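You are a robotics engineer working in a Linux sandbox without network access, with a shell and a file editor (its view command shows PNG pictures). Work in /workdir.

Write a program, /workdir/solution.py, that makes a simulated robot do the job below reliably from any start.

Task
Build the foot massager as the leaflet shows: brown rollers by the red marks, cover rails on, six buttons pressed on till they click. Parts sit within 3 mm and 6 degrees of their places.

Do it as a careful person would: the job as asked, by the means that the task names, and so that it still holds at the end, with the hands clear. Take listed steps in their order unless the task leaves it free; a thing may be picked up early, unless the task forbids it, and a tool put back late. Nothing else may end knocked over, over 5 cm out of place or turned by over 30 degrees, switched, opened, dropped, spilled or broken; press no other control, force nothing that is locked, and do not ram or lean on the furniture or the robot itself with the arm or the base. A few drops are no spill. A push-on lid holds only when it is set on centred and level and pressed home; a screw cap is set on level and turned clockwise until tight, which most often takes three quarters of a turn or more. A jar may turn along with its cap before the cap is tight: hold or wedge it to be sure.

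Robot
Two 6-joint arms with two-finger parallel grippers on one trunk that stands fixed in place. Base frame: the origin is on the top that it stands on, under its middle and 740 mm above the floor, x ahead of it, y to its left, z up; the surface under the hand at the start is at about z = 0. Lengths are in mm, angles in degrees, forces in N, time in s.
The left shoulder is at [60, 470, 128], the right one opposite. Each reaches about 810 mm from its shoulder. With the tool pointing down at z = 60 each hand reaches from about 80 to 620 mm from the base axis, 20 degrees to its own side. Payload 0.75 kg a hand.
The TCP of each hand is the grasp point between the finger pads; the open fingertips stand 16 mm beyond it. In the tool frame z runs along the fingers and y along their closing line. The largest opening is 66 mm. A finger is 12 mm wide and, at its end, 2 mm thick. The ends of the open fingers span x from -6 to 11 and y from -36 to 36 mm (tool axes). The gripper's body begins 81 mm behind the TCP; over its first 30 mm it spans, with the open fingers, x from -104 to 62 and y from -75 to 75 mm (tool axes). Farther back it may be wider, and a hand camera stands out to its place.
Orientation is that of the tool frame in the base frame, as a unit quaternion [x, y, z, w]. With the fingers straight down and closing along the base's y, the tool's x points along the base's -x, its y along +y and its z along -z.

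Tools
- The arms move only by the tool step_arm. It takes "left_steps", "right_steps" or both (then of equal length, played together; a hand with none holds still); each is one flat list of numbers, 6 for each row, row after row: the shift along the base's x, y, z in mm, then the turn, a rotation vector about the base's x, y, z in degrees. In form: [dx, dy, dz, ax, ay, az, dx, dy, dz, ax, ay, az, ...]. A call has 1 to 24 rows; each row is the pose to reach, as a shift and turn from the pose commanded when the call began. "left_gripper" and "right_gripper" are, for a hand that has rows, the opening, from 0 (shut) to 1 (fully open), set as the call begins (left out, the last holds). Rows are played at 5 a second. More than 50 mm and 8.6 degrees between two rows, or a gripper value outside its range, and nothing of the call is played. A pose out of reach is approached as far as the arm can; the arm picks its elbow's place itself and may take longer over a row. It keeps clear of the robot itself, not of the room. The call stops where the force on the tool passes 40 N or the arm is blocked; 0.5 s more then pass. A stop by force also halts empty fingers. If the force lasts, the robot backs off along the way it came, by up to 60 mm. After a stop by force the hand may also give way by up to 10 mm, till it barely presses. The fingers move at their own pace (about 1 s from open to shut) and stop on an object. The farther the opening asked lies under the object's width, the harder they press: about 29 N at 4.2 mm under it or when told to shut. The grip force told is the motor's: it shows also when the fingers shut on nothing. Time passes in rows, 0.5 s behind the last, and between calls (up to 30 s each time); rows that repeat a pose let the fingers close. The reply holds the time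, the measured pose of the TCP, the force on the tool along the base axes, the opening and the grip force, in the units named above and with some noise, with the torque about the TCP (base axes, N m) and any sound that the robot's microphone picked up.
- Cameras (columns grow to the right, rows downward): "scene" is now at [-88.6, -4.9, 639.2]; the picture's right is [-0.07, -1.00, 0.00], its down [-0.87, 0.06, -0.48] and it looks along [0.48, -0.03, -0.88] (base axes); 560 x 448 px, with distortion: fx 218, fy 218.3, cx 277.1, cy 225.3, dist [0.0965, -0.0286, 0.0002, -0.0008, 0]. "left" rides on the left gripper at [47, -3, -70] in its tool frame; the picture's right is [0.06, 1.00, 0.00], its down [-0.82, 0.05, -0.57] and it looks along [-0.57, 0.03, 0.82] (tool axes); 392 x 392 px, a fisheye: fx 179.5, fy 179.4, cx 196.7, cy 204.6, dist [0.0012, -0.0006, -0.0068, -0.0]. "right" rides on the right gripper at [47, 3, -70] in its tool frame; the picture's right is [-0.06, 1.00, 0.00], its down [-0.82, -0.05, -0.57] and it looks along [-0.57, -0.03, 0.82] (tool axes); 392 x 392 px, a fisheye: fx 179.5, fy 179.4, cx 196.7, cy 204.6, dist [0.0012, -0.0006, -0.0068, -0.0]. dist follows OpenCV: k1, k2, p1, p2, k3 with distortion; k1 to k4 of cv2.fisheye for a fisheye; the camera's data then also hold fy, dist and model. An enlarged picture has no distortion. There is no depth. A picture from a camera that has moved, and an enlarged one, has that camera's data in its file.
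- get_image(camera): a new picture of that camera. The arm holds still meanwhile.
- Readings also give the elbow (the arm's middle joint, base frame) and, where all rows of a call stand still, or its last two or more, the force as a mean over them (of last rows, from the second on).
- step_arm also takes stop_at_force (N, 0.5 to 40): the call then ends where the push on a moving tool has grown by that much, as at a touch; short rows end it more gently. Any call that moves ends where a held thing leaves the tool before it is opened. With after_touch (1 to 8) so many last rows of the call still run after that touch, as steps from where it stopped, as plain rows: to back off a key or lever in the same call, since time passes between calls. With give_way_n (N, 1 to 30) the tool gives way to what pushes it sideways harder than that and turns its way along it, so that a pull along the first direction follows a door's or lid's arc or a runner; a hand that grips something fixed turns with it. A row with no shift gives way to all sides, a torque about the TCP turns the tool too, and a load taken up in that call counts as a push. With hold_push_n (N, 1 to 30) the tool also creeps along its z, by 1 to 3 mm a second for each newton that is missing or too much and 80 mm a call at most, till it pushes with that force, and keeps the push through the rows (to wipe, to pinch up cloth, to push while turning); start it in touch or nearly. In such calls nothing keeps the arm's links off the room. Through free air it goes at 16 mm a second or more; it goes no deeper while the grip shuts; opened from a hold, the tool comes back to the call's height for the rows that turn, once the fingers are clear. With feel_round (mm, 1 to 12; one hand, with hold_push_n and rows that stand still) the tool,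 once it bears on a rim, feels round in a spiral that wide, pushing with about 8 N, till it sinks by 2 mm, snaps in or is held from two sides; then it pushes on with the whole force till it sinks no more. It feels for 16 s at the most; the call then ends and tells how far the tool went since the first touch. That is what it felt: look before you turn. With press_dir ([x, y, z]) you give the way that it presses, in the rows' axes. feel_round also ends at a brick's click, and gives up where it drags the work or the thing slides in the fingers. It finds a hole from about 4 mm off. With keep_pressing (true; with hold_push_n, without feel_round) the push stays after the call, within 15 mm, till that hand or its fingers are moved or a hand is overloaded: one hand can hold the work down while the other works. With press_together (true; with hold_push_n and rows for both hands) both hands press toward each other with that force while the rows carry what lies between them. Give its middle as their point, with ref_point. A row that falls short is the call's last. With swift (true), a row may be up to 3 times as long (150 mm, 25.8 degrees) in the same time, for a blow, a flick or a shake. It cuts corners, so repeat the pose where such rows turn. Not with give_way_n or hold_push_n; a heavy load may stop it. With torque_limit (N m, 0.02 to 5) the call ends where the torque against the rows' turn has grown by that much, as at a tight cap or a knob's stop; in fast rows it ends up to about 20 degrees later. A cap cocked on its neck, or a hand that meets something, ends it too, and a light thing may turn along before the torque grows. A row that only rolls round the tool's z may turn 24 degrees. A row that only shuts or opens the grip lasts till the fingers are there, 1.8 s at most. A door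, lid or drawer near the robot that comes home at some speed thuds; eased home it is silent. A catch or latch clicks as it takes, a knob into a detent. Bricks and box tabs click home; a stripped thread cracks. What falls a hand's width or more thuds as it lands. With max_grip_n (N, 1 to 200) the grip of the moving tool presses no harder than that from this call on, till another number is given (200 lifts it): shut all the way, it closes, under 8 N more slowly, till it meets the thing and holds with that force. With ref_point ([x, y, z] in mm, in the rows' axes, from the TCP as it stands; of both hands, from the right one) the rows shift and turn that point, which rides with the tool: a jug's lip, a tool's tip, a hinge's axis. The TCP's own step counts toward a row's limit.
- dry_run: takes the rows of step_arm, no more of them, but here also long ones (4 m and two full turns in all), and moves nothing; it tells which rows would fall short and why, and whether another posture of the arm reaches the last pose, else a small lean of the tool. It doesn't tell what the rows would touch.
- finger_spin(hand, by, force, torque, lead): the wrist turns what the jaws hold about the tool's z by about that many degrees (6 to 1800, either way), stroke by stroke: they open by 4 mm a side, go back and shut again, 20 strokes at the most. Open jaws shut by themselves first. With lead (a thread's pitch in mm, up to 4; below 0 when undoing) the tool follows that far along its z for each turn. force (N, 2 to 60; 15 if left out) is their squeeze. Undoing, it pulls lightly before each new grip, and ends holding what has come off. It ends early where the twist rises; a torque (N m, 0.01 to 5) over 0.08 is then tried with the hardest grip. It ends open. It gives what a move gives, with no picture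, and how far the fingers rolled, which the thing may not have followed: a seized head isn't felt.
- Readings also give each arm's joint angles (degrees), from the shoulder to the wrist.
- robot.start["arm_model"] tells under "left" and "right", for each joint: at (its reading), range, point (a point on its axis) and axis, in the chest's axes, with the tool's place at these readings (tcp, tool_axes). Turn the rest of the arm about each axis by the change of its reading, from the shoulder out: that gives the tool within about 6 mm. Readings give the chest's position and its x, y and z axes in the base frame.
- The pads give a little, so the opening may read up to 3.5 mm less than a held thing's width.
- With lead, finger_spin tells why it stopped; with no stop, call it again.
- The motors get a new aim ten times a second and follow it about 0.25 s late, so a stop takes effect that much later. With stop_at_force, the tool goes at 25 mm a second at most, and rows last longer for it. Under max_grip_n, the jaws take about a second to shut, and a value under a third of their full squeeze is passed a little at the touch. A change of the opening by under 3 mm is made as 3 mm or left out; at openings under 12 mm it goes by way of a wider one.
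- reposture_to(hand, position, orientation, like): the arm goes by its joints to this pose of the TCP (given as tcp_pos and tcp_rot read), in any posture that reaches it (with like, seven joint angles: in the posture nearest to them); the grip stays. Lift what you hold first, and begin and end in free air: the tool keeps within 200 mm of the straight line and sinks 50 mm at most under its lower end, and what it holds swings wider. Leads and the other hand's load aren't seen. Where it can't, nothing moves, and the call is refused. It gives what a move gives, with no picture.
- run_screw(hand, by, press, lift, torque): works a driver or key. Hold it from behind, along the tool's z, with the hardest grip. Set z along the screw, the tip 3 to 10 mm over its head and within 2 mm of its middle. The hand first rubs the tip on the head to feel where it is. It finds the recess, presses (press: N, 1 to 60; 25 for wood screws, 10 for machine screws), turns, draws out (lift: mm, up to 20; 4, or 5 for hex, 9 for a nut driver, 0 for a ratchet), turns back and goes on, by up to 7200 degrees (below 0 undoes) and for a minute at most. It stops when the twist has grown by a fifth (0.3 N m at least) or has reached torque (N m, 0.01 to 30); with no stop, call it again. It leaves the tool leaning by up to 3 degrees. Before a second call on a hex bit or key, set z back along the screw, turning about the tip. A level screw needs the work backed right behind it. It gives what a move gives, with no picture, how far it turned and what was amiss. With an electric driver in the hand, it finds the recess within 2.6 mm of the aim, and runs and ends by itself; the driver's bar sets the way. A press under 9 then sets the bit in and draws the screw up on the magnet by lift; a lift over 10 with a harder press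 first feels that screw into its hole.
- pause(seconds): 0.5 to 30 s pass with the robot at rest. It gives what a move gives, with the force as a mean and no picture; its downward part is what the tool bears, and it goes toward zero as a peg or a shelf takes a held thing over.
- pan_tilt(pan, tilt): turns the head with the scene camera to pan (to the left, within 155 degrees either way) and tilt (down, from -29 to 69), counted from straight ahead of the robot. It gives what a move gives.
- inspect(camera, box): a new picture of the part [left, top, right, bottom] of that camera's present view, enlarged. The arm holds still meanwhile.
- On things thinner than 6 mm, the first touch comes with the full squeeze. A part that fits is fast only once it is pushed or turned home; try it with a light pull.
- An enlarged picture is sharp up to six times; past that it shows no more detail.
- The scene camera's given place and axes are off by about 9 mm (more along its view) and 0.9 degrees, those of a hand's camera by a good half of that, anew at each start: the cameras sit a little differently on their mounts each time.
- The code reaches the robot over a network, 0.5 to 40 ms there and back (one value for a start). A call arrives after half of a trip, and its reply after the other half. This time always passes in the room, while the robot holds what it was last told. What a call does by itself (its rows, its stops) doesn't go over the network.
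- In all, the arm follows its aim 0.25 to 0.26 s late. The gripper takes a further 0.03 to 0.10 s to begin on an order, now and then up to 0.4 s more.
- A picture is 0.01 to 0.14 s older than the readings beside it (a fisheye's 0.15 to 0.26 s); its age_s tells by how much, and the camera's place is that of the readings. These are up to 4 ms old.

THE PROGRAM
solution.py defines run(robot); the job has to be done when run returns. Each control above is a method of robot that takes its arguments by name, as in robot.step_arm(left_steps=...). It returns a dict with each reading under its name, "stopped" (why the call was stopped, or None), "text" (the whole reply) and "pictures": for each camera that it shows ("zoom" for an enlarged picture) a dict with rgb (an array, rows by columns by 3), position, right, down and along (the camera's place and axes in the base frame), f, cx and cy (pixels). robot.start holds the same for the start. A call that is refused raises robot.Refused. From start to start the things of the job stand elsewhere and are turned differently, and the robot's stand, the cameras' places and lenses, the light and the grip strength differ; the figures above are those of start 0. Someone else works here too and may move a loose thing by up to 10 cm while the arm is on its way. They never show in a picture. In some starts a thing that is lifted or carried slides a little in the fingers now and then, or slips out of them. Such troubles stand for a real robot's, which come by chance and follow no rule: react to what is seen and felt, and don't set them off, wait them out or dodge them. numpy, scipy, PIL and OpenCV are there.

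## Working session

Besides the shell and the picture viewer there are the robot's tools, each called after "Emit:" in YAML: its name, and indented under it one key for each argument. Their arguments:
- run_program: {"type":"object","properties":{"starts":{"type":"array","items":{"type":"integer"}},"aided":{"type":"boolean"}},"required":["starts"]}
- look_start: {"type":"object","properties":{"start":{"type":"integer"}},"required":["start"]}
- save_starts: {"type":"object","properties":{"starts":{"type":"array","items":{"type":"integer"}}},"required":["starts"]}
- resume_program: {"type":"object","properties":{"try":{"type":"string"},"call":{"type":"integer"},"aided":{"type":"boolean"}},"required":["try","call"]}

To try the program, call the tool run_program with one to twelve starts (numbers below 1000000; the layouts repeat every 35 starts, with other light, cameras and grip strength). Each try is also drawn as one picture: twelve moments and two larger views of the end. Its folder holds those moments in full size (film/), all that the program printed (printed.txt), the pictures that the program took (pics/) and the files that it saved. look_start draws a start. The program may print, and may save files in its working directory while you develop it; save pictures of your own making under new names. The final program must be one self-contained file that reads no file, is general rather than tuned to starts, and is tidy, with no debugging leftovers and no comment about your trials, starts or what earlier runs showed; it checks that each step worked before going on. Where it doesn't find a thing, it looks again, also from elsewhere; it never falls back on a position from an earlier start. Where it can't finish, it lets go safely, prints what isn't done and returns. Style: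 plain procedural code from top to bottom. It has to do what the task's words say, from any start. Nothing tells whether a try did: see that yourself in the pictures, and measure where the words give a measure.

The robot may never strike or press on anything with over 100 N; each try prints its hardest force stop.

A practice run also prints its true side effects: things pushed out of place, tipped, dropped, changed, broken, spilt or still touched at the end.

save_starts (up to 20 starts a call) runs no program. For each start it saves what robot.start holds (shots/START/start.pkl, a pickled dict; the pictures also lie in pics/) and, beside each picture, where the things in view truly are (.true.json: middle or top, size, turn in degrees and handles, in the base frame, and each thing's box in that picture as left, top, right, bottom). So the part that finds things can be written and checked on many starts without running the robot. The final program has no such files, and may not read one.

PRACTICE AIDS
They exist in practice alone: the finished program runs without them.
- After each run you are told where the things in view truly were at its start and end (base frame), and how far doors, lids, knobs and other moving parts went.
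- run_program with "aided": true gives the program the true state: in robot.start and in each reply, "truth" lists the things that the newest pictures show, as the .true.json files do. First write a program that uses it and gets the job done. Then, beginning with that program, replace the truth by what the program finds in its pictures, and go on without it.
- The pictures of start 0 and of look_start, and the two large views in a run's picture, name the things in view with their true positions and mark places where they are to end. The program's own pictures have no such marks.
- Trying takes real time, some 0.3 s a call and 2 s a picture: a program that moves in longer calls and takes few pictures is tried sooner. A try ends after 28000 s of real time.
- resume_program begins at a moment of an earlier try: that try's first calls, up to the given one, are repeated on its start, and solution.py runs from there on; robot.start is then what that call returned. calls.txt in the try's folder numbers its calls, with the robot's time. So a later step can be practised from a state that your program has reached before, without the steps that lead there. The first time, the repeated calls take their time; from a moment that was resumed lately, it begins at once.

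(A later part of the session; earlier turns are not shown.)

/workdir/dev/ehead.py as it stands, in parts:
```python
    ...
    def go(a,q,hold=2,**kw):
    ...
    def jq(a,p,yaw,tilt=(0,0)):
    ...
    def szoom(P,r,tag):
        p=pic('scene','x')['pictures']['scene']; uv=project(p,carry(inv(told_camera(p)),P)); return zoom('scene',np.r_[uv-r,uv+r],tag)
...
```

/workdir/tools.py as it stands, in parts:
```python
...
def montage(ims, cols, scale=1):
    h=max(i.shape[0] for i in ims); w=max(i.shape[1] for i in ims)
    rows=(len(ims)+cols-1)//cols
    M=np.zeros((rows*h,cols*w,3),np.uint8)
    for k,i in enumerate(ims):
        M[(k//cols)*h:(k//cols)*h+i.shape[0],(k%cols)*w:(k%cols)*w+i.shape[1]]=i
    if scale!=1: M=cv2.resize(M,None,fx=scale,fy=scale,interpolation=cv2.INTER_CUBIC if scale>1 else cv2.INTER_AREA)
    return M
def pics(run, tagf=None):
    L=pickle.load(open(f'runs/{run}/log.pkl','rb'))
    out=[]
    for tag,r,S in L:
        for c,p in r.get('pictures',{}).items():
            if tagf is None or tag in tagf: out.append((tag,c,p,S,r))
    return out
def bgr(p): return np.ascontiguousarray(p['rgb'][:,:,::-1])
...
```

```bash
cd /workdir && ls -R src dev | head -50 && cat src/*.py
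```

```text
dev:
an2.py
an2b.py
an3.py
an4.py
an4b.py
base.py
e1.py
e2.py
e3.py
e4.py
e5.py
ehead.py
geo_frame.py
geo_frame2.py
kin0.py
vis0.py

src:
00_head.py
10_geometry.py
20_arm.py
import cv2
import numpy as np
from numpy.linalg import inv, norm
from scipy.optimize import least_squares
from scipy.spatial.transform import Rotation

JOINTS = [0, 1, 3, 4, 5, 6]
PLAY = np.array([0.2, 0.85, 0.5, 0.22, 0.25, 0.3])
ERROR_SPREAD = np.ones(6)
DOWN = np.diag([-1.0, 1.0, -1.0])
# ---------------------------------------------------------------- poses and cameras

def turn(vector):
    """Rotation matrix (or matrices) of a rotation vector in degrees."""
    return Rotation.from_rotvec(np.asarray(vector, float), degrees=True).as_matrix()


def turn_z(angle):
    return turn([0, 0, angle])


def turn_vector(R):
    return Rotation.from_matrix(R).as_rotvec(degrees=True)


def pose(R=None, p=(0, 0, 0)):
    T = np.eye(4)
    if R is not None:
        T[:3, :3] = R
    T[:3, 3] = p
    return T


def unit(v):
    v = np.asarray(v, float)
    return v / (norm(v, axis=-1, keepdims=True) + 1e-12)


def nearest_rotation(M):
    U, _, V = np.linalg.svd(M)
    return U @ V


def carry(T, points):
    return np.asarray(points, float) @ T[:3, :3].T + T[:3, 3]


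def shifted(T, shift):
    return pose(T[:3, :3], T[:3, 3] + shift)


def nudged(T, x):
    """T after a small shift and turn x along its own axes."""
    return T @ pose(turn(x[3:]), x[:3])


def gap(T1, T0):
    """Shift and turn, along the outer axes, that lead from T0 to T1."""
    return np.r_[T1[:3, 3] - T0[:3, 3], turn_vector(T1[:3, :3] @ T0[:3, :3].T)]


def angle_between(a, b):
    return np.degrees(np.arccos(np.clip(unit(a) @ unit(b), -1, 1)))


def heading(v):
    return np.degrees(np.arctan2(v[1], v[0]))


def told_camera(picture):
    axes = np.stack([picture["right"], picture["down"], picture["along"]], 1)
    return pose(nearest_rotation(axes), picture["position"])


def project(picture, X):
    """Pixels of points given in the camera's axes."""
    x, y, z = X[..., 0], X[..., 1], X[..., 2]
    if picture.get("model") == "fisheye":
        r = np.hypot(x, y) + 1e-9
        t = np.minimum(np.arctan2(r, z), 1.6)
        s = t * np.polyval(np.r_[picture["dist"][::-1], 1], t * t) / r
        a, b = x * s, y * s
    else:
        a, b = x / np.maximum(z, 1e-3), y / np.maximum(z, 1e-3)
        if picture.get("model") == "radial":
            k1, k2, _, _, k3 = picture["dist"]
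            s = np.polyval([k3, k2, k1, 1], np.minimum(a * a + b * b, 3))
            a, b = a * s, b * s
    return np.stack([picture["cx"] + picture["f"] * a,
                     picture["cy"] + picture.get("fy", picture["f"]) * b], -1)
# ---------------------------------------------------------------- the arms

def make_arm(start, hand):
    model = start["arm_model"][hand]
    chest = np.array(start["chest position"])
    arm = {"hand": hand, "side": 1 if hand == "left" else -1,
           "at": np.array(model["at"])[JOINTS], "range": np.array(model["range"])[JOINTS],
           "points": np.array(model["point"])[JOINTS] + chest, "axes": unit(np.array(model["axis"])[JOINTS]),
           "tool": pose(nearest_rotation(np.array(model["tool_axes"]).T), np.array(model["tcp"]) + chest),
           "play": PLAY.copy(), "lag": np.zeros(6), "way": np.zeros(6), "errors": np.zeros(len(ERROR_SPREAD)),
           "views": [], "held": None}
    read_arm(arm, start)
    arm["told mount"] = inv(arm["read"]) @ told_camera(start["pictures"][hand])
    arm["mount"] = arm["told mount"].copy()
    return arm


def chain(arm, q):
    """The tool's pose, and each joint's axis and a point on it, at the joint angles q."""
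    T, axes, points = np.eye(4), [], []
    for R, axis, point in zip(turn(arm["axes"] * (q - arm["at"])[:, None]), arm["axes"], arm["points"]):
        axes.append(T[:3, :3] @ axis)
        points.append(carry(T, point))
        T = T @ pose(R, point - R @ point)
    return T @ arm["tool"], np.array(axes), np.array(points)


def jacobian(arm, q):
    T, axes, points = chain(arm, q)
    return T, np.r_[np.radians(np.cross(axes, T[:3, 3] - points)).T, axes.T]


def solve_joints(arm, goal, q):
    """Joint angles near q that bring the tool to the goal; None where there are none."""
    for _ in range(40):
        T, J = jacobian(arm, q)
        miss = gap(goal, T)
        if norm(miss) < 0.002:
            return q
        step = np.linalg.solve(J.T @ J + 1e-5 * np.eye(6), J.T @ miss)
        q = q + step * min(1, 20 / np.abs(step).max())
    return None


def read_arm(arm, reply):
    hand = arm["hand"]
    arm["read"] = pose(Rotation.from_quat(reply[hand + "_tcp_rot"]).as_matrix(), reply[hand + "_tcp_pos"])
    q = np.array(reply[hand + "_joint angles"])[JOINTS]
    T, J = jacobian(arm, q)
    arm["q"] = q + np.linalg.solve(J.T @ J + 0.5 * np.eye(6), J.T @ gap(arm["read"], T))
    arm["opening"] = reply[hand + "_opening"]
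```

```bash
cd /workdir && cat dev/ehead.py dev/e5.py tools.py
```

```text
import pickle
LOG=[]
def run(robot):
    st=robot.start; arms={h:make_arm(st,h) for h in('left','right')}; S=dict(st)
    def note(r,tag=''):
        if 'left_tcp_pos' in r:
            S.update(r)
            for a in arms.values(): read_arm(a,r)
        LOG.append((tag,r,{k:v for k,v in S.items() if k not in('pictures','truth')})); return r
    note(st,'start')
    def go(a,q,hold=2,**kw):
        q0=a['q']; n=2
        while True:
            Ts=[chain(a,q0+(q-q0)*k/n)[0] for k in range(n+1)]
            g=np.array([gap(Ts[k+1],Ts[k]) for k in range(n)])
            if norm(g[:,:3],axis=1).max()<40 and norm(g[:,3:],axis=1).max()<8: break
            n+=1
        Ts+=[Ts[-1]]*hold
        for i in range(0,len(Ts)-1,20):
            r=note(robot.step_arm(**{a['hand']+'_steps':[float(v) for T in Ts[i+1:i+21] for v in gap(T,Ts[i])]},**kw))
            if r['stopped']: print(r['stopped'])
    def jq(a,p,yaw,tilt=(0,0)):
        s=a['side']; az=heading(np.array(p)-a['points'][0])
        q=solve_joints(a,pose(turn(np.r_[tilt,0])@turn_z(az)@DOWN,p),np.array([-s*az,10,90,0,70,0.]))
        if q is None: return None
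        g=pose(turn(np.r_[tilt,0])@turn_z(yaw)@DOWN,p)
        d=(yaw-az+180)%360-180
        best=None
        for sg in(1,-1):
            q1=q.copy(); q1[5]+=sg*d
            if best is None or norm(gap(g,chain(a,q1)[0]))<norm(gap(g,chain(a,best)[0])): best=q1
        q=solve_joints(a,g,best)
        if q is None or (q<a['range'][:,0]+8).any() or (q>a['range'][:,1]-8).any() or q[2]<25 or q[4]<20: return None
        return q
    park={h:jq(a,[280,350*a['side'],280],0) for h,a in arms.items()}
    for h,a in arms.items(): go(a,park[h])

    def lin(a,d,w=(0,0,0),n=None,hold=2,tag='',**kw):
        x=np.r_[d,w].astype(float); n=n or int(max(1,np.ceil(norm(d)/30),np.ceil(norm(w)/7)))
        return note(robot.step_arm(**{a['hand']+'_steps':[float(v) for k in list(range(1,n+1))+[n]*hold for v in x*k/n]},**kw),tag)
    def grip(a,g,**kw): return lin(a,[0,0,0],hold=6,**{a['hand']+'_gripper':g},**kw)
    def pic(c,tag): return note(robot.get_image(camera=c),tag)
    def zoom(c,box,tag): return note(robot.inspect(camera=c,box=[int(v) for v in box]),tag)
    def szoom(P,r,tag):
        p=pic('scene','x')['pictures']['scene']; uv=project(p,carry(inv(told_camera(p)),P)); return zoom('scene',np.r_[uv-r,uv+r],tag)
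    L,R=arms['left'],arms['right']
    note(robot.pan_tilt(pan=0,tilt=50))
    # side views of the gripper
    go(R,jq(R,[330,-20,250],90)); szoom([330,-20,340],80,'gside')
    go(L,jq(L,[200,250,170],-60,(-25,-15)));  pic('left','gside')
    go(R,jq(R,[330,-20,250],0)); szoom([330,-20,340],80,'gside'); pic('left','gside')
    go(L,park['left'])
    go(R,jq(R,[300,-20,110],0))
    for g in(1,.6,.33,.1):
        grip(R,g); zoom('right',[110,130,290,310],'fz')
    grip(R,1)
    # smooth roller
    for name,p,yaw,z in(('smooth',[273,-200],90,29),('ribbed',[339,-200],90,29),('green',[103,-248],50,22),('rail',[285,-281],0,25),('button',[230,-333],0,27)):
        go(R,jq(R,p+[120],yaw)); grip(R,.85)
        q=jq(R,p+[z+40],yaw); go(R,q); go(R,q); pic('right',name); zoom('right',[120,60,280,220],name)
        q=jq(R,p+[z],yaw); go(R,q); go(R,q); pic('right',name)
        grip(R,0); print(name,S['right_opening'],S['right_finger_force'],S['right_tcp_pos'])
        lin(R,[0,0,50]); pic('right',name); zoom('right',[130,90,270,230],name)
        lin(R,[0,0,100]); go(R,jq(R,[250,-150,230],-25 if name=='button' else 0))
        if name=='button':
            go(R,jq(R,[200,-40,300],90,(75,0)))
            szoom([200,-40,300],30,name+'s')
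        else: szoom([250,-150,230],45 if name=='rail' else 28,name+'s')
        go(R,jq(R,p+[120],yaw)); go(R,jq(R,p+[z+3],yaw)); grip(R,.85); lin(R,[0,0,100])
    # stiffness: shut fingers on the table
    grip(R,0)
    for p,t in(([130,-120],0),([330,-420],0)):
        go(R,jq(R,p+[120],30)); go(R,jq(R,p+[30],30))
        for k in range(40):
            r=lin(R,[0,0,-2],tag='push'); print(k,r['right_tcp_pos'],r['right_mean force'],r['right_joint angles'],r['stopped'])
            if k%4==0: pic('right','pushpic')
            if r['right_mean force'][2]>25 or r['stopped']: break
        lin(R,[0,0,150])
    pickle.dump(LOG,open('log.pkl','wb'))
import numpy as np, cv2, pickle, json
def montage(ims, cols, scale=1):
    h=max(i.shape[0] for i in ims); w=max(i.shape[1] for i in ims)
    rows=(len(ims)+cols-1)//cols
    M=np.zeros((rows*h,cols*w,3),np.uint8)
    for k,i in enumerate(ims):
        M[(k//cols)*h:(k//cols)*h+i.shape[0],(k%cols)*w:(k%cols)*w+i.shape[1]]=i
    if scale!=1: M=cv2.resize(M,None,fx=scale,fy=scale,interpolation=cv2.INTER_CUBIC if scale>1 else cv2.INTER_AREA)
    return M
def pics(run, tagf=None):
    L=pickle.load(open(f'runs/{run}/log.pkl','rb'))
    out=[]
    for tag,r,S in L:
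        for c,p in r.get('pictures',{}).items():
            if tagf is None or tag in tagf: out.append((tag,c,p,S,r))
    return out
def bgr(p): return np.ascontiguousarray(p['rgb'][:,:,::-1])
def plot(panels, name='v/a.png', W=1500, H=200):
    cols=[(200,80,0),(0,140,255),(0,160,0),(0,0,220),(160,0,160),(90,90,90)]
    ims=[]
    for title,curves in panels:
        im=np.full((H,W,3),255,np.uint8); lo=min(np.nanmin(c) for c in curves); hi=max(np.nanmax(c) for c in curves)+1e-6
        st=10**np.floor(np.log10((hi-lo)/2.5)); st*=[m for m in(1,2,5,10) if (hi-lo)/(st*m)<9][0]
        Y=lambda v:int(H-8-(v-lo)/(hi-lo)*(H-16))
        for v in np.arange(np.ceil(lo/st)*st,hi,st):
            cv2.line(im,(40,Y(v)),(W,Y(v)),(220,220,220)); cv2.putText(im,'%g'%round(v,4),(0,Y(v)+4),0,.4,(0,0,0))
        for c,col in zip(curves,cols):
            pts=[(int(45+i*(W-50)/max(1,len(c)-1)),Y(v)) for i,v in enumerate(c) if np.isfinite(v)]
            cv2.polylines(im,[np.array(pts)],False,col,1,cv2.LINE_AA)
            for q in pts: cv2.circle(im,q,2,col,-1)
        cv2.putText(im,title,(50,14),0,.5,(0,0,0)); cv2.line(im,(0,H-1),(W,H-1),(0,0,0)); ims.append(im)
    cv2.imwrite(name,np.concatenate(ims))
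```

View /workdir/start0/pics/000_scene.png

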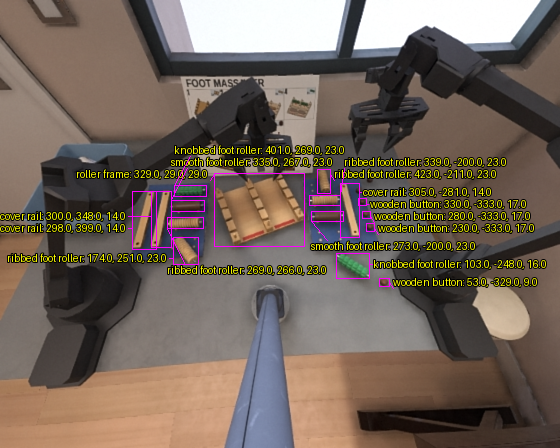

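```bash
cd /workdir && head -60 v/layouts.txt && cat dev/geo_frame.py dev/geo_frame2.py
```

```text
== 0 16
   cover r (298,399,14|-89,0) (300,348,14|-89,0) (305,-281,14|-90,0)
   knobbed (103,-248,16|50,0) (401,269,23|-89,3)
   ribbed  (174,251,23|-140,11) (269,266,23|-89,3) (339,-200,23|-90,3) (423,-211,23|-179,11)
   roller  (329,29,29|-70,0)
   smooth  (273,-200,23|-90,3) (335,267,23|-89,3)
   wooden  (53,-329,9|169,0) (230,-333,17|-90,0) (280,-333,17|-90,0) (330,-333,17|-90,0)
== 1 16
   cover r (355,-281,14|-90,0) (355,341,14|-90,0) (355,392,14|-90,0)
   knobbed (112,-179,16|42,0) (455,260,23|-90,3)
   ribbed  (216,248,23|73,11) (323,260,23|-90,3) (389,-200,23|-90,3) (455,-200,23|-90,3)
   roller  (225,30,29|-99,0)
   smooth  (323,-200,23|-90,3) (389,260,23|-90,3)
   wooden  (219,-321,17|-67,0) (280,-361,12|-20,31) (330,-333,17|-90,0) (380,-333,17|-90,0)
== 2 16
   cover r (351,407,14|-89,0) (352,356,14|-89,0) (355,-281,14|-90,0)
   knobbed (186,-188,16|87,0) (453,277,23|-89,3)
   ribbed  (255,273,23|-89,3) (321,274,23|-89,3) (389,-200,23|-90,3) (455,-200,23|-90,3)
   roller  (335,18,29|-4,0)
   smooth  (323,-200,23|-90,3) (387,276,23|-89,3)
   wooden  (93,-327,9|15,0) (280,-333,17|-90,0) (322,-328,17|80,0) (380,-333,17|-90,0)
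== 3 16
   cover r (335,342,14|-94,0) (339,393,14|-94,0) (355,-281,14|-90,0)
   knobbed (182,-185,20|-4,14) (428,254,23|-94,3)
   ribbed  (231,269,23|-94,3) (297,264,23|-94,3) (389,-200,23|-90,3) (455,-200,23|-90,3)
   roller  (308,8,29|-90,0)
   smooth  (323,-200,23|-90,3) (363,259,23|-94,3)
   wooden  (171,-370,9|-9,0) (280,-333,17|-90,0) (319,-334,17|163,0) (380,-333,17|-90,0)
== 4 16
   cover r (355,-281,14|-90,0) (361,346,14|-94,0) (364,397,14|-94,0)
   knobbed (98,-123,16|-123,120) (456,259,23|-94,3)
   ribbed  (258,271,23|-94,3) (324,267,23|-94,3) (389,-200,23|-90,3) (483,-180,23|-97,11)
   roller  (372,40,29|173,0)
   smooth  (323,-200,23|-90,3) (390,263,23|-94,3)
   wooden  (123,-341,9|102,0) (170,-382,9|72,0) (330,-333,17|-90,0) (380,-333,17|-90,0)
== 5 16
   cover r (332,362,14|-91,0) (333,413,14|-91,0) (355,-281,14|-90,0)
   knobbed (143,-78,16|27,20) (464,290,23|-5,11)
   ribbed  (233,283,23|-91,3) (299,282,23|-91,3) (389,-200,23|-90,3) (487,-210,23|-91,11)
   roller  (355,27,29|93,0)
   smooth  (323,-200,23|-90,3) (365,281,23|-91,3)
   wooden  (101,-320,9|-135,0) (279,-362,12|-29,27) (336,-397,10|167,90) (380,-333,17|-90,0)
== 6 16
   cover r (348,348,14|-104,0) (360,397,14|-104,0) (362,-292,14|-94,0)
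   knobbed (135,-249,16|111,0) (426,245,23|-104,3)
   ribbed  (234,292,23|-104,3) (298,277,23|-104,3) (400,-201,23|-95,10) (465,-217,23|-93,3)
   roller  (222,36,29|5,0)
   smooth  (334,-209,23|-93,3) (362,261,23|-104,3)
   wooden  (182,-370,9|-112,0) (235,-327,17|-83,0) (334,-342,17|-94,0) (386,-357,17|-125,0)
== 7 16
   cover r (327,354,14|-91,0) (328,405,14|-91,0) (355,-281,14|-90,0)
   knobbed (195,-144,21|-177,9) (455,249,24|-91,0)
   ribbed  (227,275,23|-91,3) (293,274,23|-91,3) (389,-200,23|-90,3) (455,-200,23|-90,3)
   roller  (308,47,29|-85,0)
   smooth  (323,-200,23|-90,3) (359,272,23|-91,3)
   wooden  (230,-333,17|-90,0) (280,-333,17|-90,0) (330,-333,17|-90,0) (380,-333,17|-90,0)
== 8 16
   cover r (355,-281,14|-90,0) (359,344,14|-102,0) (370,394,14|-102,0)
   knobbed (127,-126,16|42,12) (515,223,15|-103,169)
   ribbed  (245,285,23|-102,3) (310,272,23|-102,3) (389,-200,23|-90,3) (455,-200,23|-90,3)
import sys; sys.path.insert(0,'.'); sys.path.insert(0,'dev')
from tools import *
from vis0 import *
from scipy.optimize import least_squares
G0=dict(tb=10,a=112,hw=11,ly=104,zt=36,zs=26,c=2,sw=5,sp=42,py=94,rp=3.8,r0=18,r1=94,y0=-103,y1=-89,WX=124,LY=106,zp=57)
def edges(g):
    E=[]
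    def seg(p,q,k): E.append((p,q,k))
    WX,LY,tb=g['WX'],g['LY'],g['tb']
    for s in(-1,1):
        seg((-WX+3,s*LY,tb-1),(WX-3,s*LY,tb-1),'plate'); seg((-WX+3,s*LY,1),(WX-3,s*LY,1),'plate')
        seg((s*WX,-LY+3,1),(s*WX,LY-3,1),'plate'); seg((s*WX,-LY+3,tb-1),(s*WX,LY-3,tb-1),'plate')
        for y in(g['y0'],g['y1']): seg((s*g['r0'],y,tb+.2),(s*g['r1'],y,tb+.2),'red')
        for x in(g['r0'],g['r1']): seg((s*x,g['y0'],tb+.2),(s*x,g['y1'],tb+.2),'red')
    sl=[g['sp']*k for k in(-1.5,-.5,.5,1.5)]
    lo=[-g['ly']]+[y+g['sw'] for y in sl]; hi=[y-g['sw'] for y in sl]+[g['ly']]
    zt,c=g['zt'],g['c']
    for w in(-g['a'],0,g['a']):
        x0,x1=w-g['hw'],w+g['hw']
        for x in(x0,x1): seg((x,-g['ly'],tb),(x,g['ly'],tb),'foot')
        for a,b in zip(lo,hi):
            for x in(x0,x1): seg((x,a+c,zt),(x,b-c,zt),'top')
            for y,s in((a,1),(b,-1)):
                seg((x0,y,zt-c),(x1,y,zt-c),'ch'); seg((x0,y+s*c,zt),(x1,y+s*c,zt),'ch2')
        for y in sl:
            for s in(-1,1): seg((x0,y+s*g['sw'],g['zs']),(x1,y+s*g['sw'],g['zs']),'floor')
            for x in(x0,x1): seg((x,y-g['sw'],g['zs']),(x,y+g['sw'],g['zs']),'floor')
    return E
def inside(g,P):
    x,y,z=np.abs(P[...,0]),np.abs(P[...,1]),P[...,2]; e=.15
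    plate=(x<g['WX']-1.2)&(y<g['LY']-1.2)&(z<g['tb']-e)
    dx=np.minimum(x,np.abs(x-g['a'])); ds=np.minimum(np.abs(y-.5*g['sp']),np.abs(y-1.5*g['sp']))
    m=np.minimum(ds-g['sw'],g['ly']-y)
    wall=(dx<g['hw']-e)&(y<g['ly']-e)&((z<g['zs']-e)|((m>e)&(z<g['zt']-e)&(z<g['zt']-g['c']+m-e)))
    peg=(np.hypot(dx,y-g['py'])<g['rp']-e)&(z<g['zp']-e)
    return plate|wall|peg
NE=[max(2,int(np.linalg.norm(np.subtract(p,q))/4)) for p,q,k in edges(G0)]
def model(g,C):
    P=[];D=[];K=[]
    for (p,q,k),n in zip(edges(g),NE):
        p=np.array(p,float);q=np.array(q,float); t=(np.arange(n)+1)/(n+1)
        P.append(p+t[:,None]*(q-p)); D.append(np.tile((q-p)/np.linalg.norm(q-p),(n,1))); K+=[k]*n
    for x in(-g['a'],0,g['a']):
        for y in(-g['py'],g['py']):
            v=C[:2]-[x,y]; a0=np.arctan2(v[1],v[0]); da=np.arccos(min(1,g['rp']/np.linalg.norm(v)))
            for s in(-1,1):
                for z in np.linspace(g['zt']+4,g['zp']-3,5):
                    P.append([[x+g['rp']*np.cos(a0+s*da),y+g['rp']*np.sin(a0+s*da),z]]);D.append([[0,0,1]]);K.append('peg')
            for b in np.radians([140,160,180,200,220]):
                r=g['rp']-.7
                P.append([[x+r*np.cos(a0+b),y+r*np.sin(a0+b),g['zp']]]);D.append([[-np.sin(a0+b),np.cos(a0+b),0]]);K.append('pegtop')
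    return np.concatenate(P),np.concatenate(D),np.array(K)
def visible(g,P,C):
    d=C-P; d/=np.linalg.norm(d,axis=1)[:,None]
    return ~inside(g,P[:,None]+d[:,None]*np.geomspace(.8,130,60)[:,None]).any(1)
def search(p,T,P,D,reach):
    img=p.setdefault('F',cv2.GaussianBlur(p['rgb'].astype(np.float32),(0,0),.7))
    uv=project(p,app(T,P)); t=project(p,app(T,P+.1*D))-uv; t/=np.linalg.norm(t,axis=1)[:,None]+1e-12; n=t[:,::-1]*[1,-1]
    k=np.arange(-reach-1,reach+1.01,.5)
    prof=0
    for o in(-1,0,1):
        Q=(uv[:,None]+o*t[:,None]+k[:,None]*n[:,None]).astype(np.float32)
        prof=prof+cv2.remap(img,Q[...,0],Q[...,1],cv2.INTER_CUBIC,borderValue=0)/3
    g=np.linalg.norm(prof[:,2:]-prof[:,:-2],axis=2); k=k[1:-1]
    pk=(g[:,1:-1]>=g[:,:-2])&(g[:,1:-1]>g[:,2:])
    sc=np.where(pk,np.minimum(g[:,1:-1],25)*np.exp(-.5*(k[1:-1]/(reach*.6))**2),0); j=sc.argmax(1)+1; i=np.arange(len(j))
    a,b,c=g[i,j-1],g[i,j],g[i,j+1]; off=k[j]+.25*(a-c)/np.minimum(a-2*b+c,-1e-6)
    ok=(sc.max(1)>0)&(b>5)&(prof.max(2).min(1)>60)
    return uv+off[:,None]*n,n,ok,b
def upd(T,x): return T@T_(rv(x[:3]),x[3:])
def fit(p,T,g,reaches):
    for reach in reaches:
        C=inv(T)[:3,3]; P,D,K=model(g,C); v=visible(g,P,C); P,D=P[v],D[v]
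        q,n,ok,b=search(p,T,P,D,reach); P,q,n=P[ok],q[ok],n[ok]
        r=least_squares(lambda x:((project(p,app(upd(T,x),P))-q)*n).sum(1),np.zeros(6),loss='cauchy',f_scale=max(.4,reach/5))
        T=upd(T,r.x)
    return T,np.median(np.abs(r.fun)),len(P)
def show(p,T,g,scale=3):
    C=inv(T)[:3,3]; P,D,K=model(g,C); v=visible(g,P,C)
    return draw(p,project(p,app(T,P[v])),scale)
if __name__=='__main__':
    p=json.load(open('runs/004_start0/pics/009_zoom.json')); p['rgb']=cv2.imread('runs/004_start0/pics/009_zoom.png')[:,:,::-1]
    uv=np.array([(318,1180),(950,987),(1538,805),(99,345),(647,203),(1162,72),(331,1240),(949,1047),(1525,866),(113,405),(651,266),(1157,133),(452,1254),(846,1130),(865,1186),(470,1313),(1044,1067),(1413,952),(1437,1004),(1066,1123),(295,1402),(1596,992),
      (713,1),])[:-1]
    uv=(uv+.5)/4-.5+[80,60]
    names=['a','py','zt','r0','r1','y0','y1']
    def pts(g):
        return np.array([(x*g['a'],y*g['py'],z) for z in(57,g['zt']) for y in(-1,1) for x in(-1,0,1)]+[(-g['r1'],g['y1'],10),(-g['r0'],g['y1'],10),(-g['r0'],g['y0'],10),(-g['r1'],g['y0'],10),(g['r0'],g['y1'],10),(g['r1'],g['y1'],10),(g['r1'],g['y0'],10),(g['r0'],g['y0'],10),(-124,-106,0),(124,-106,0)])
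    T=inv(campose(p))@T_(Rz(-70),(329,29,0))
    r=least_squares(lambda x:(project(p,app(upd(T,x[:6]),pts(dict(G0,**dict(zip(names,x[6:]))))))-uv).ravel(),np.r_[np.zeros(6),[G0[n] for n in names]])
    g=dict(G0,**dict(zip(names,r.x[6:]))); print(r.x.round(2),np.abs(r.fun).max()); T=upd(T,r.x[:6])
    cv2.imwrite('v/a.png',show(p,T,g,3)[180:1260,240:1500])
    pickle.dump((p,T,g),open('v/f0.pkl','wb'))
from geo_frame import *
p0,T0,g=pickle.load(open('v/f0.pkl','rb'))
g.update(sp=44,ly=105,tb=11,sw=4.7)
def coarse(p,T,g):
    img=cv2.GaussianBlur(p['rgb'].astype(np.float32),(0,0),1.5)
    gx=cv2.Sobel(img,-1,1,0)/8; gy=cv2.Sobel(img,-1,0,1)/8
    J=np.stack([(gx*gx).sum(2),(gx*gy).sum(2),(gy*gy).sum(2)],2)
    J[cv2.dilate((img.max(2)<60).astype(np.uint8),np.ones((7,7)))>0]=0
    C=inv(T)[:3,3]; P,D,K=model(g,C); v=visible(g,P,C); P,D=P[v][::2],D[v][::2]
    X=app(T,P); uv=project(p,X); t=project(p,app(T,P+.1*D))-uv; t/=np.linalg.norm(t,axis=1)[:,None]; n=t[:,::-1]*[1,-1]
    W=np.stack([n[:,0]**2,2*n[:,0]*n[:,1],n[:,1]**2],1)
    rng=np.random.default_rng(0); mu=np.zeros(6); x=rng.normal(size=(3000,6))*[3,3,2,6,6,6]
    for it in range(10):
        Y=np.einsum('kij,nj->kni',rv(x[:,:3]),X)+x[:,None,3:]
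        Q=project(p,Y).astype(np.float32)
        j=cv2.remap(J,Q[...,0],Q[...,1],cv2.INTER_LINEAR)
        e=(j*W).sum(2); s=((2*e-j[...,0]-j[...,2])/(j[...,0]+j[...,2]+16)).mean(1)
        b=x[np.argsort(-s)[:20]]
        x=np.r_[b,np.repeat(b,30,0)+rng.normal(size=(600,6))*np.array([1,1,1,3,3,3])*.75**it]
    return T_(rv(b[0,:3]),b[0,3:])@T,s.max()
V=[[p0,fit(p0,T0,g,[4,3,2])[0]]]
F=T_(Rz(-70),(329,29,0))
for tag,c,p,S,r in pics('005_start0',('frame','framez')):
    if tag=='frame':
        T,s=coarse(p,inv(campose(p))@F,g); T,e,n=fit(p,T,g,[4,3,2])
    else: T,e,n=fit(p,T,g,[5,3,2])
    print(tag,round(s,2),round(e,2),n); V.append([p,T])
names=['tb','a','hw','ly','zt','zs','c','sw','sp','py','rp','r0','r1','y0','y1','LY']
for it,reach in enumerate([4,3,3,2,2,2]):
    A=[];B=[]
    for k,(p,T) in enumerate(V):
        C=inv(T)[:3,3]; P,D,K=model(g,C); v=visible(g,P,C)
        q,n,ok,b=search(p,T,P,D,reach); m=v&ok
        res=lambda T,P:((project(p,app(T,P[m]))-q[m])*n[m]).sum(1)
        r0=res(T,P); J=np.zeros((m.sum(),len(names)+6*len(V)))
        for i,nm in enumerate(names): J[:,i]=(res(T,model(dict(g,**{nm:g[nm]+.01}),C)[0])-r0)/.01
        for i in range(6): J[:,len(names)+6*k+i]=(res(upd(T,np.eye(6)[i]*.01),P)-r0)/.01
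        A.append(J);B.append(r0)
    A=np.concatenate(A);B=np.concatenate(B); x=np.zeros(A.shape[1])
    for j in range(15):
        w=1/(1+((B+A@x)/(reach/5))**2); x=-np.linalg.solve(A.T@(A*w[:,None])+1e-2*np.eye(len(x)),A.T@(w*B))
    for i,nm in enumerate(names): g[nm]+=x[i]
    for k in range(len(V)): V[k][1]=upd(V[k][1],x[len(names)+6*k:][:6])
    print({k:round(float(v),2) for k,v in g.items()},np.median(np.abs(B+A@x)))
pickle.dump((V,g),open('v/f1.pkl','wb'))
cv2.imwrite('v/a.png',montage([show(*V[k],g,2) for k in(2,6,12,14)],2))
for p,T in V[1::2]:
    Ct=F@inv(T); Cr=campose(p)
    print((Ct[:3,3]-Cr[:3,3]).round(1),vr(Ct[:3,:3]@Cr[:3,:3].T).round(2))
```

```bash
cd /workdir && python - <<'E'
s=open('dev/e5.py').read()
s=s.replace("go(R,jq(R,[330,-20,250],90)); szoom([330,-20,340],80,'gside')","go(R,jq(R,[300,-80,200],90)); szoom([300,-80,290],80,'gside')")
s=s.replace("go(L,jq(L,[200,250,170],-60,(-25,-15)));","go(L,jq(L,[220,200,170],-70,(-35,-15)));")
s=s.replace("go(R,jq(R,[330,-20,250],0)); szoom([330,-20,340],80,'gside')","go(R,jq(R,[300,-80,200],0)); szoom([300,-80,290],80,'gside')")
s=s.replace("go(R,jq(R,[200,-40,300],90,(75,0)))","go(R,jq(R,[200,-40,300],90,(60,0)))")
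open('dev/e5.py','w').write(s)
s=open('dev/ehead.py').read()
s=s.replace("        q0=a['q']; n=2\n","        if q is None: print('no IK'); return\n        q0=a['q']; n=2\n")
open('dev/ehead.py','w').write(s)
E
cat src/00_head.py src/10_geometry.py src/20_arm.py dev/ehead.py dev/e5.py > solution.py
```

```text
(no output)
```

Emit:
run_program:
  starts: [0]
  aided: true

```text
start 0: the program ran to its end; ended at 211 s after 168 calls; force stops 0; side effects: none; picture: runs/011_start0/film.png
truly, at the start (base frame, mm): roller frame middle [329.0, 29.0, 29.0], turned -70.0 degrees; smooth foot roller middle [335.0, 267.0, 23.0], turned -89.0 degrees; ribbed foot roller middle [174.0, 251.0, 23.0], turned -140.0 degrees; knobbed foot roller middle [401.0, 269.0, 23.0], turned -89.0 degrees; ribbed foot roller middle [269.0, 266.0, 23.0], turned -89.0 degrees; smooth foot roller middle [273.0, -200.0, 23.0], turned -90.0 degrees; ribbed foot roller middle [423.0, -211.0, 23.0], turned -179.0 degrees; knobbed foot roller middle [103.0, -248.0, 16.0], turned 50.0 degrees; ribbed foot roller middle [339.0, -200.0, 23.0], turned -90.0 degrees; cover rail middle [300.0, 348.0, 14.0], turned -89.0 degrees; cover rail middle [298.0, 399.0, 14.0], turned -89.0 degrees; cover rail middle [305.0, -281.0, 14.0], turned -90.0 degrees; wooden button middle [53.0, -329.0, 9.0], turned 169.0 degrees; wooden button middle [230.0, -333.0, 17.0], turned -90.0 degrees; wooden button middle [280.0, -333.0, 17.0], turned -90.0 degrees; wooden button middle [330.0, -333.0, 17.0], turned -90.0 degrees
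truly, at the end (base frame, mm): roller frame middle [329.0, 29.0, 29.0], turned -70.0 degrees; smooth foot roller middle [335.0, 267.0, 23.0], turned -89.0 degrees; ribbed foot roller middle [174.0, 251.0, 23.0], turned -140.0 degrees; knobbed foot roller middle [401.0, 269.0, 23.0], turned -89.0 degrees; ribbed foot roller middle [269.0, 266.0, 23.0], turned -89.0 degrees; smooth foot roller middle [272.0, -187.0, 24.0], turned -88.0 degrees; ribbed foot roller middle [425.0, -207.0, 23.0], turned -173.0 degrees; knobbed foot roller middle [116.0, -257.0, 16.0], turned 52.0 degrees; ribbed foot roller middle [337.0, -199.0, 23.0], turned -90.0 degrees; cover rail middle [300.0, 348.0, 14.0], turned -89.0 degrees; cover rail middle [298.0, 399.0, 14.0], turned -89.0 degrees; cover rail middle [306.0, -283.0, 14.0], turned -88.0 degrees; wooden button middle [53.0, -329.0, 9.0], turned 169.0 degrees; wooden button middle [232.0, -335.0, 17.0], turned -96.0 degrees; wooden button middle [280.0, -333.0, 17.0], turned -90.0 degrees; wooden button middle [330.0, -333.0, 17.0], turned -90.0 degrees
smooth 29.1 29.0 [271.8, -200.8, 27.3]
ribbed 28.6 28.9 [339.2, -201.5, 26.5]
green 30.2 29.2 [102.8, -247.5, 21.5]
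rail 21.3 29.2 [283.8, -273.1, 24.2]
button 19.5 28.5 [229.1, -334.8, 25.0]
0 [132.1, -116.2, 32.4] [0.41, 0.32, 2.44] [78.5, 11.4, 0.0, 115.0, -0.1, 53.1, 48.6] None
1 [132.2, -115.3, 30.4] [0.62, 0.99, 2.48] [78.6, 11.8, 0.0, 115.0, -0.1, 52.6, 48.6] None
2 [132.0, -115.3, 28.3] [0.06, 0.8, 2.7] [78.6, 12.0, 0.0, 115.2, -0.1, 52.2, 48.6] None
3 [131.9, -115.3, 25.7] [-0.11, 0.32, 2.23] [78.6, 12.4, 0.0, 115.2, -0.1, 52.0, 48.7] None
4 [131.6, -114.7, 24.2] [0.12, 0.56, 2.86] [78.6, 12.6, 0.0, 115.2, -0.1, 51.7, 48.7] None
5 [131.6, -115.0, 22.6] [0.52, 0.66, 2.64] [78.7, 12.7, 0.0, 115.4, -0.1, 51.3, 48.7] None
6 [131.8, -114.8, 20.6] [0.69, 1.01, 2.38] [78.7, 13.0, 0.0, 115.5, -0.1, 50.8, 48.8] None
7 [131.6, -114.5, 18.7] [0.66, 1.03, 2.64] [78.7, 13.2, 0.0, 115.6, -0.1, 50.5, 48.8] None
8 [131.6, -114.5, 16.6] [0.43, 0.74, 2.86] [78.7, 13.5, 0.0, 115.7, -0.1, 50.2, 48.8] None
9 [131.4, -114.6, 15.9] [0.5, -0.41, 10.23] [78.7, 13.6, 0.0, 115.8, -0.1, 50.0, 48.8] None
10 [131.4, -114.6, 15.8] [0.14, -2.16, 15.55] [78.7, 13.6, 0.0, 115.8, -0.1, 50.0, 48.8] None
11 [131.4, -114.6, 15.8] [-0.41, -4.7, 19.63] [78.7, 13.5, 0.0, 115.8, -0.1, 50.0, 48.8] None
12 [131.4, -114.7, 15.8] [-1.65, -6.46, 25.07] [78.7, 13.5, 0.0, 115.9, -0.1, 49.9, 48.8] None
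0 [329.2, -421.2, 32.7] [0.97, -0.11, 2.89] [9.9, -2.6, 0.0, 133.9, 0.7, 48.1, -20.4] None
1 [329.5, -421.2, 30.5] [0.84, 0.32, 2.48] [9.9, -2.2, 0.0, 134.0, 0.7, 47.6, -20.4] None
2 [330.2, -420.8, 28.2] [0.55, -0.12, 2.6] [9.9, -1.8, 0.0, 134.1, 0.7, 47.1, -20.4] None
3 [329.8, -421.0, 26.1] [0.5, 0.26, 3.13] [9.9, -1.5, 0.0, 134.3, 0.7, 46.6, -20.4] None
4 [330.4, -421.2, 23.4] [0.9, 0.4, 2.88] [9.9, -1.0, 0.0, 134.3, 0.7, 46.1, -20.4] None
5 [330.1, -421.1, 21.0] [0.79, 0.27, 2.81] [9.9, -0.6, 0.0, 134.5, 0.7, 45.6, -20.4] None
6 [330.3, -421.0, 19.5] [0.92, 0.34, 2.59] [9.9, -0.4, 0.0, 134.6, 0.7, 45.2, -20.4] None
7 [329.5, -421.3, 17.2] [1.09, 0.12, 3.09] [9.9, -0.1, 0.0, 134.9, 0.7, 44.6, -20.4] None
8 [329.7, -421.2, 16.1] [-1.49, -0.25, 11.07] [9.9, 0.1, 0.0, 134.9, 0.7, 44.4, -20.4] None
9 [329.7, -421.2, 16.0] [-3.69, -1.48, 20.47] [9.9, 0.0, 0.0, 135.0, 0.7, 44.3, -20.4] None
10 [329.7, -421.2, 16.0] [-5.86, -2.05, 25.09] [9.9, 0.0, 0.0, 135.0, 0.7, 44.2, -20.4] None
```

```bash
cd /workdir && python - <<'E'
from tools import *
P=pics('011_start0')
print([(t,c,p['rgb'].shape) for t,c,p,S,r in P])
cv2.imwrite('v/a.png',montage([bgr(p) for t,c,p,S,r in P if t=='gside'],2,1.3))
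cv2.imwrite('v/b.png',montage([bgr(p) for t,c,p,S,r in P if t=='fz'],2,1.7))
E
```

```text
[('start', 'scene', (448, 560, 3)), ('start', 'right', (392, 392, 3)), ('start', 'left', (392, 392, 3)), ('x', 'scene', (448, 560, 3)), ('gside', 'zoom', (445, 560, 3)), ('gside', 'left', (392, 392, 3)), ('x', 'scene', (448, 560, 3)), ('gside', 'zoom', (445, 560, 3)), ('gside', 'left', (392, 392, 3)), ('fz', 'zoom', (392, 392, 3)), ('fz', 'zoom', (392, 392, 3)), ('fz', 'zoom', (392, 392, 3)), ('fz', 'zoom', (392, 392, 3)), ('smooth', 'right', (392, 392, 3)), ('smooth', 'zoom', (392, 392, 3)), ('smooth', 'right', (392, 392, 3)), ('smooth', 'right', (392, 392, 3)), ('smooth', 'zoom', (392, 392, 3)), ('x', 'scene', (448, 560, 3)), ('smooths', 'zoom', (445, 560, 3)), ('ribbed', 'right', (392, 392, 3)), ('ribbed', 'zoom', (392, 392, 3)), ('ribbed', 'right', (392, 392, 3)), ('ribbed', 'right', (392, 392, 3)), ('ribbed', 'zoom', (392, 392, 3)), ('x', 'scene', (448, 560, 3)), ('ribbeds', 'zoom', (445, 560, 3)), ('green', 'right', (392, 392, 3)), ('green', 'zoom', (392, 392, 3)), ('green', 'right', (392, 392, 3)), ('green', 'right', (392, 392, 3)), ('green', 'zoom', (392, 392, 3)), ('x', 'scene', (448, 560, 3)), ('greens', 'zoom', (445, 560, 3)), ('rail', 'right', (392, 392, 3)), ('rail', 'zoom', (392, 392, 3)), ('rail', 'right', (392, 392, 3)), ('rail', 'right', (392, 392, 3)), ('rail', 'zoom', (392, 392, 3)), ('x', 'scene', (448, 560, 3)), ('rails', 'zoom', (445, 560, 3)), ('button', 'right', (392, 392, 3)), ('button', 'zoom', (392, 392, 3)), ('button', 'right', (392, 392, 3)), ('button', 'right', (392, 392, 3)), ('button', 'zoom', (392, 392, 3)), ('x', 'scene', (448, 560, 3)), ('buttons', 'zoom', (445, 560, 3)), ('pushpic', 'right', (392, 392, 3)), ('pushpic', 'right', (392, 392, 3)), ('pushpic',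 'right', (392, 392, 3)), ('pushpic', 'right', (392, 392, 3)), ('pushpic', 'right', (392, 392, 3)), ('pushpic', 'right', (392, 392, 3)), ('pushpic', 'right', (392, 392, 3))]
```

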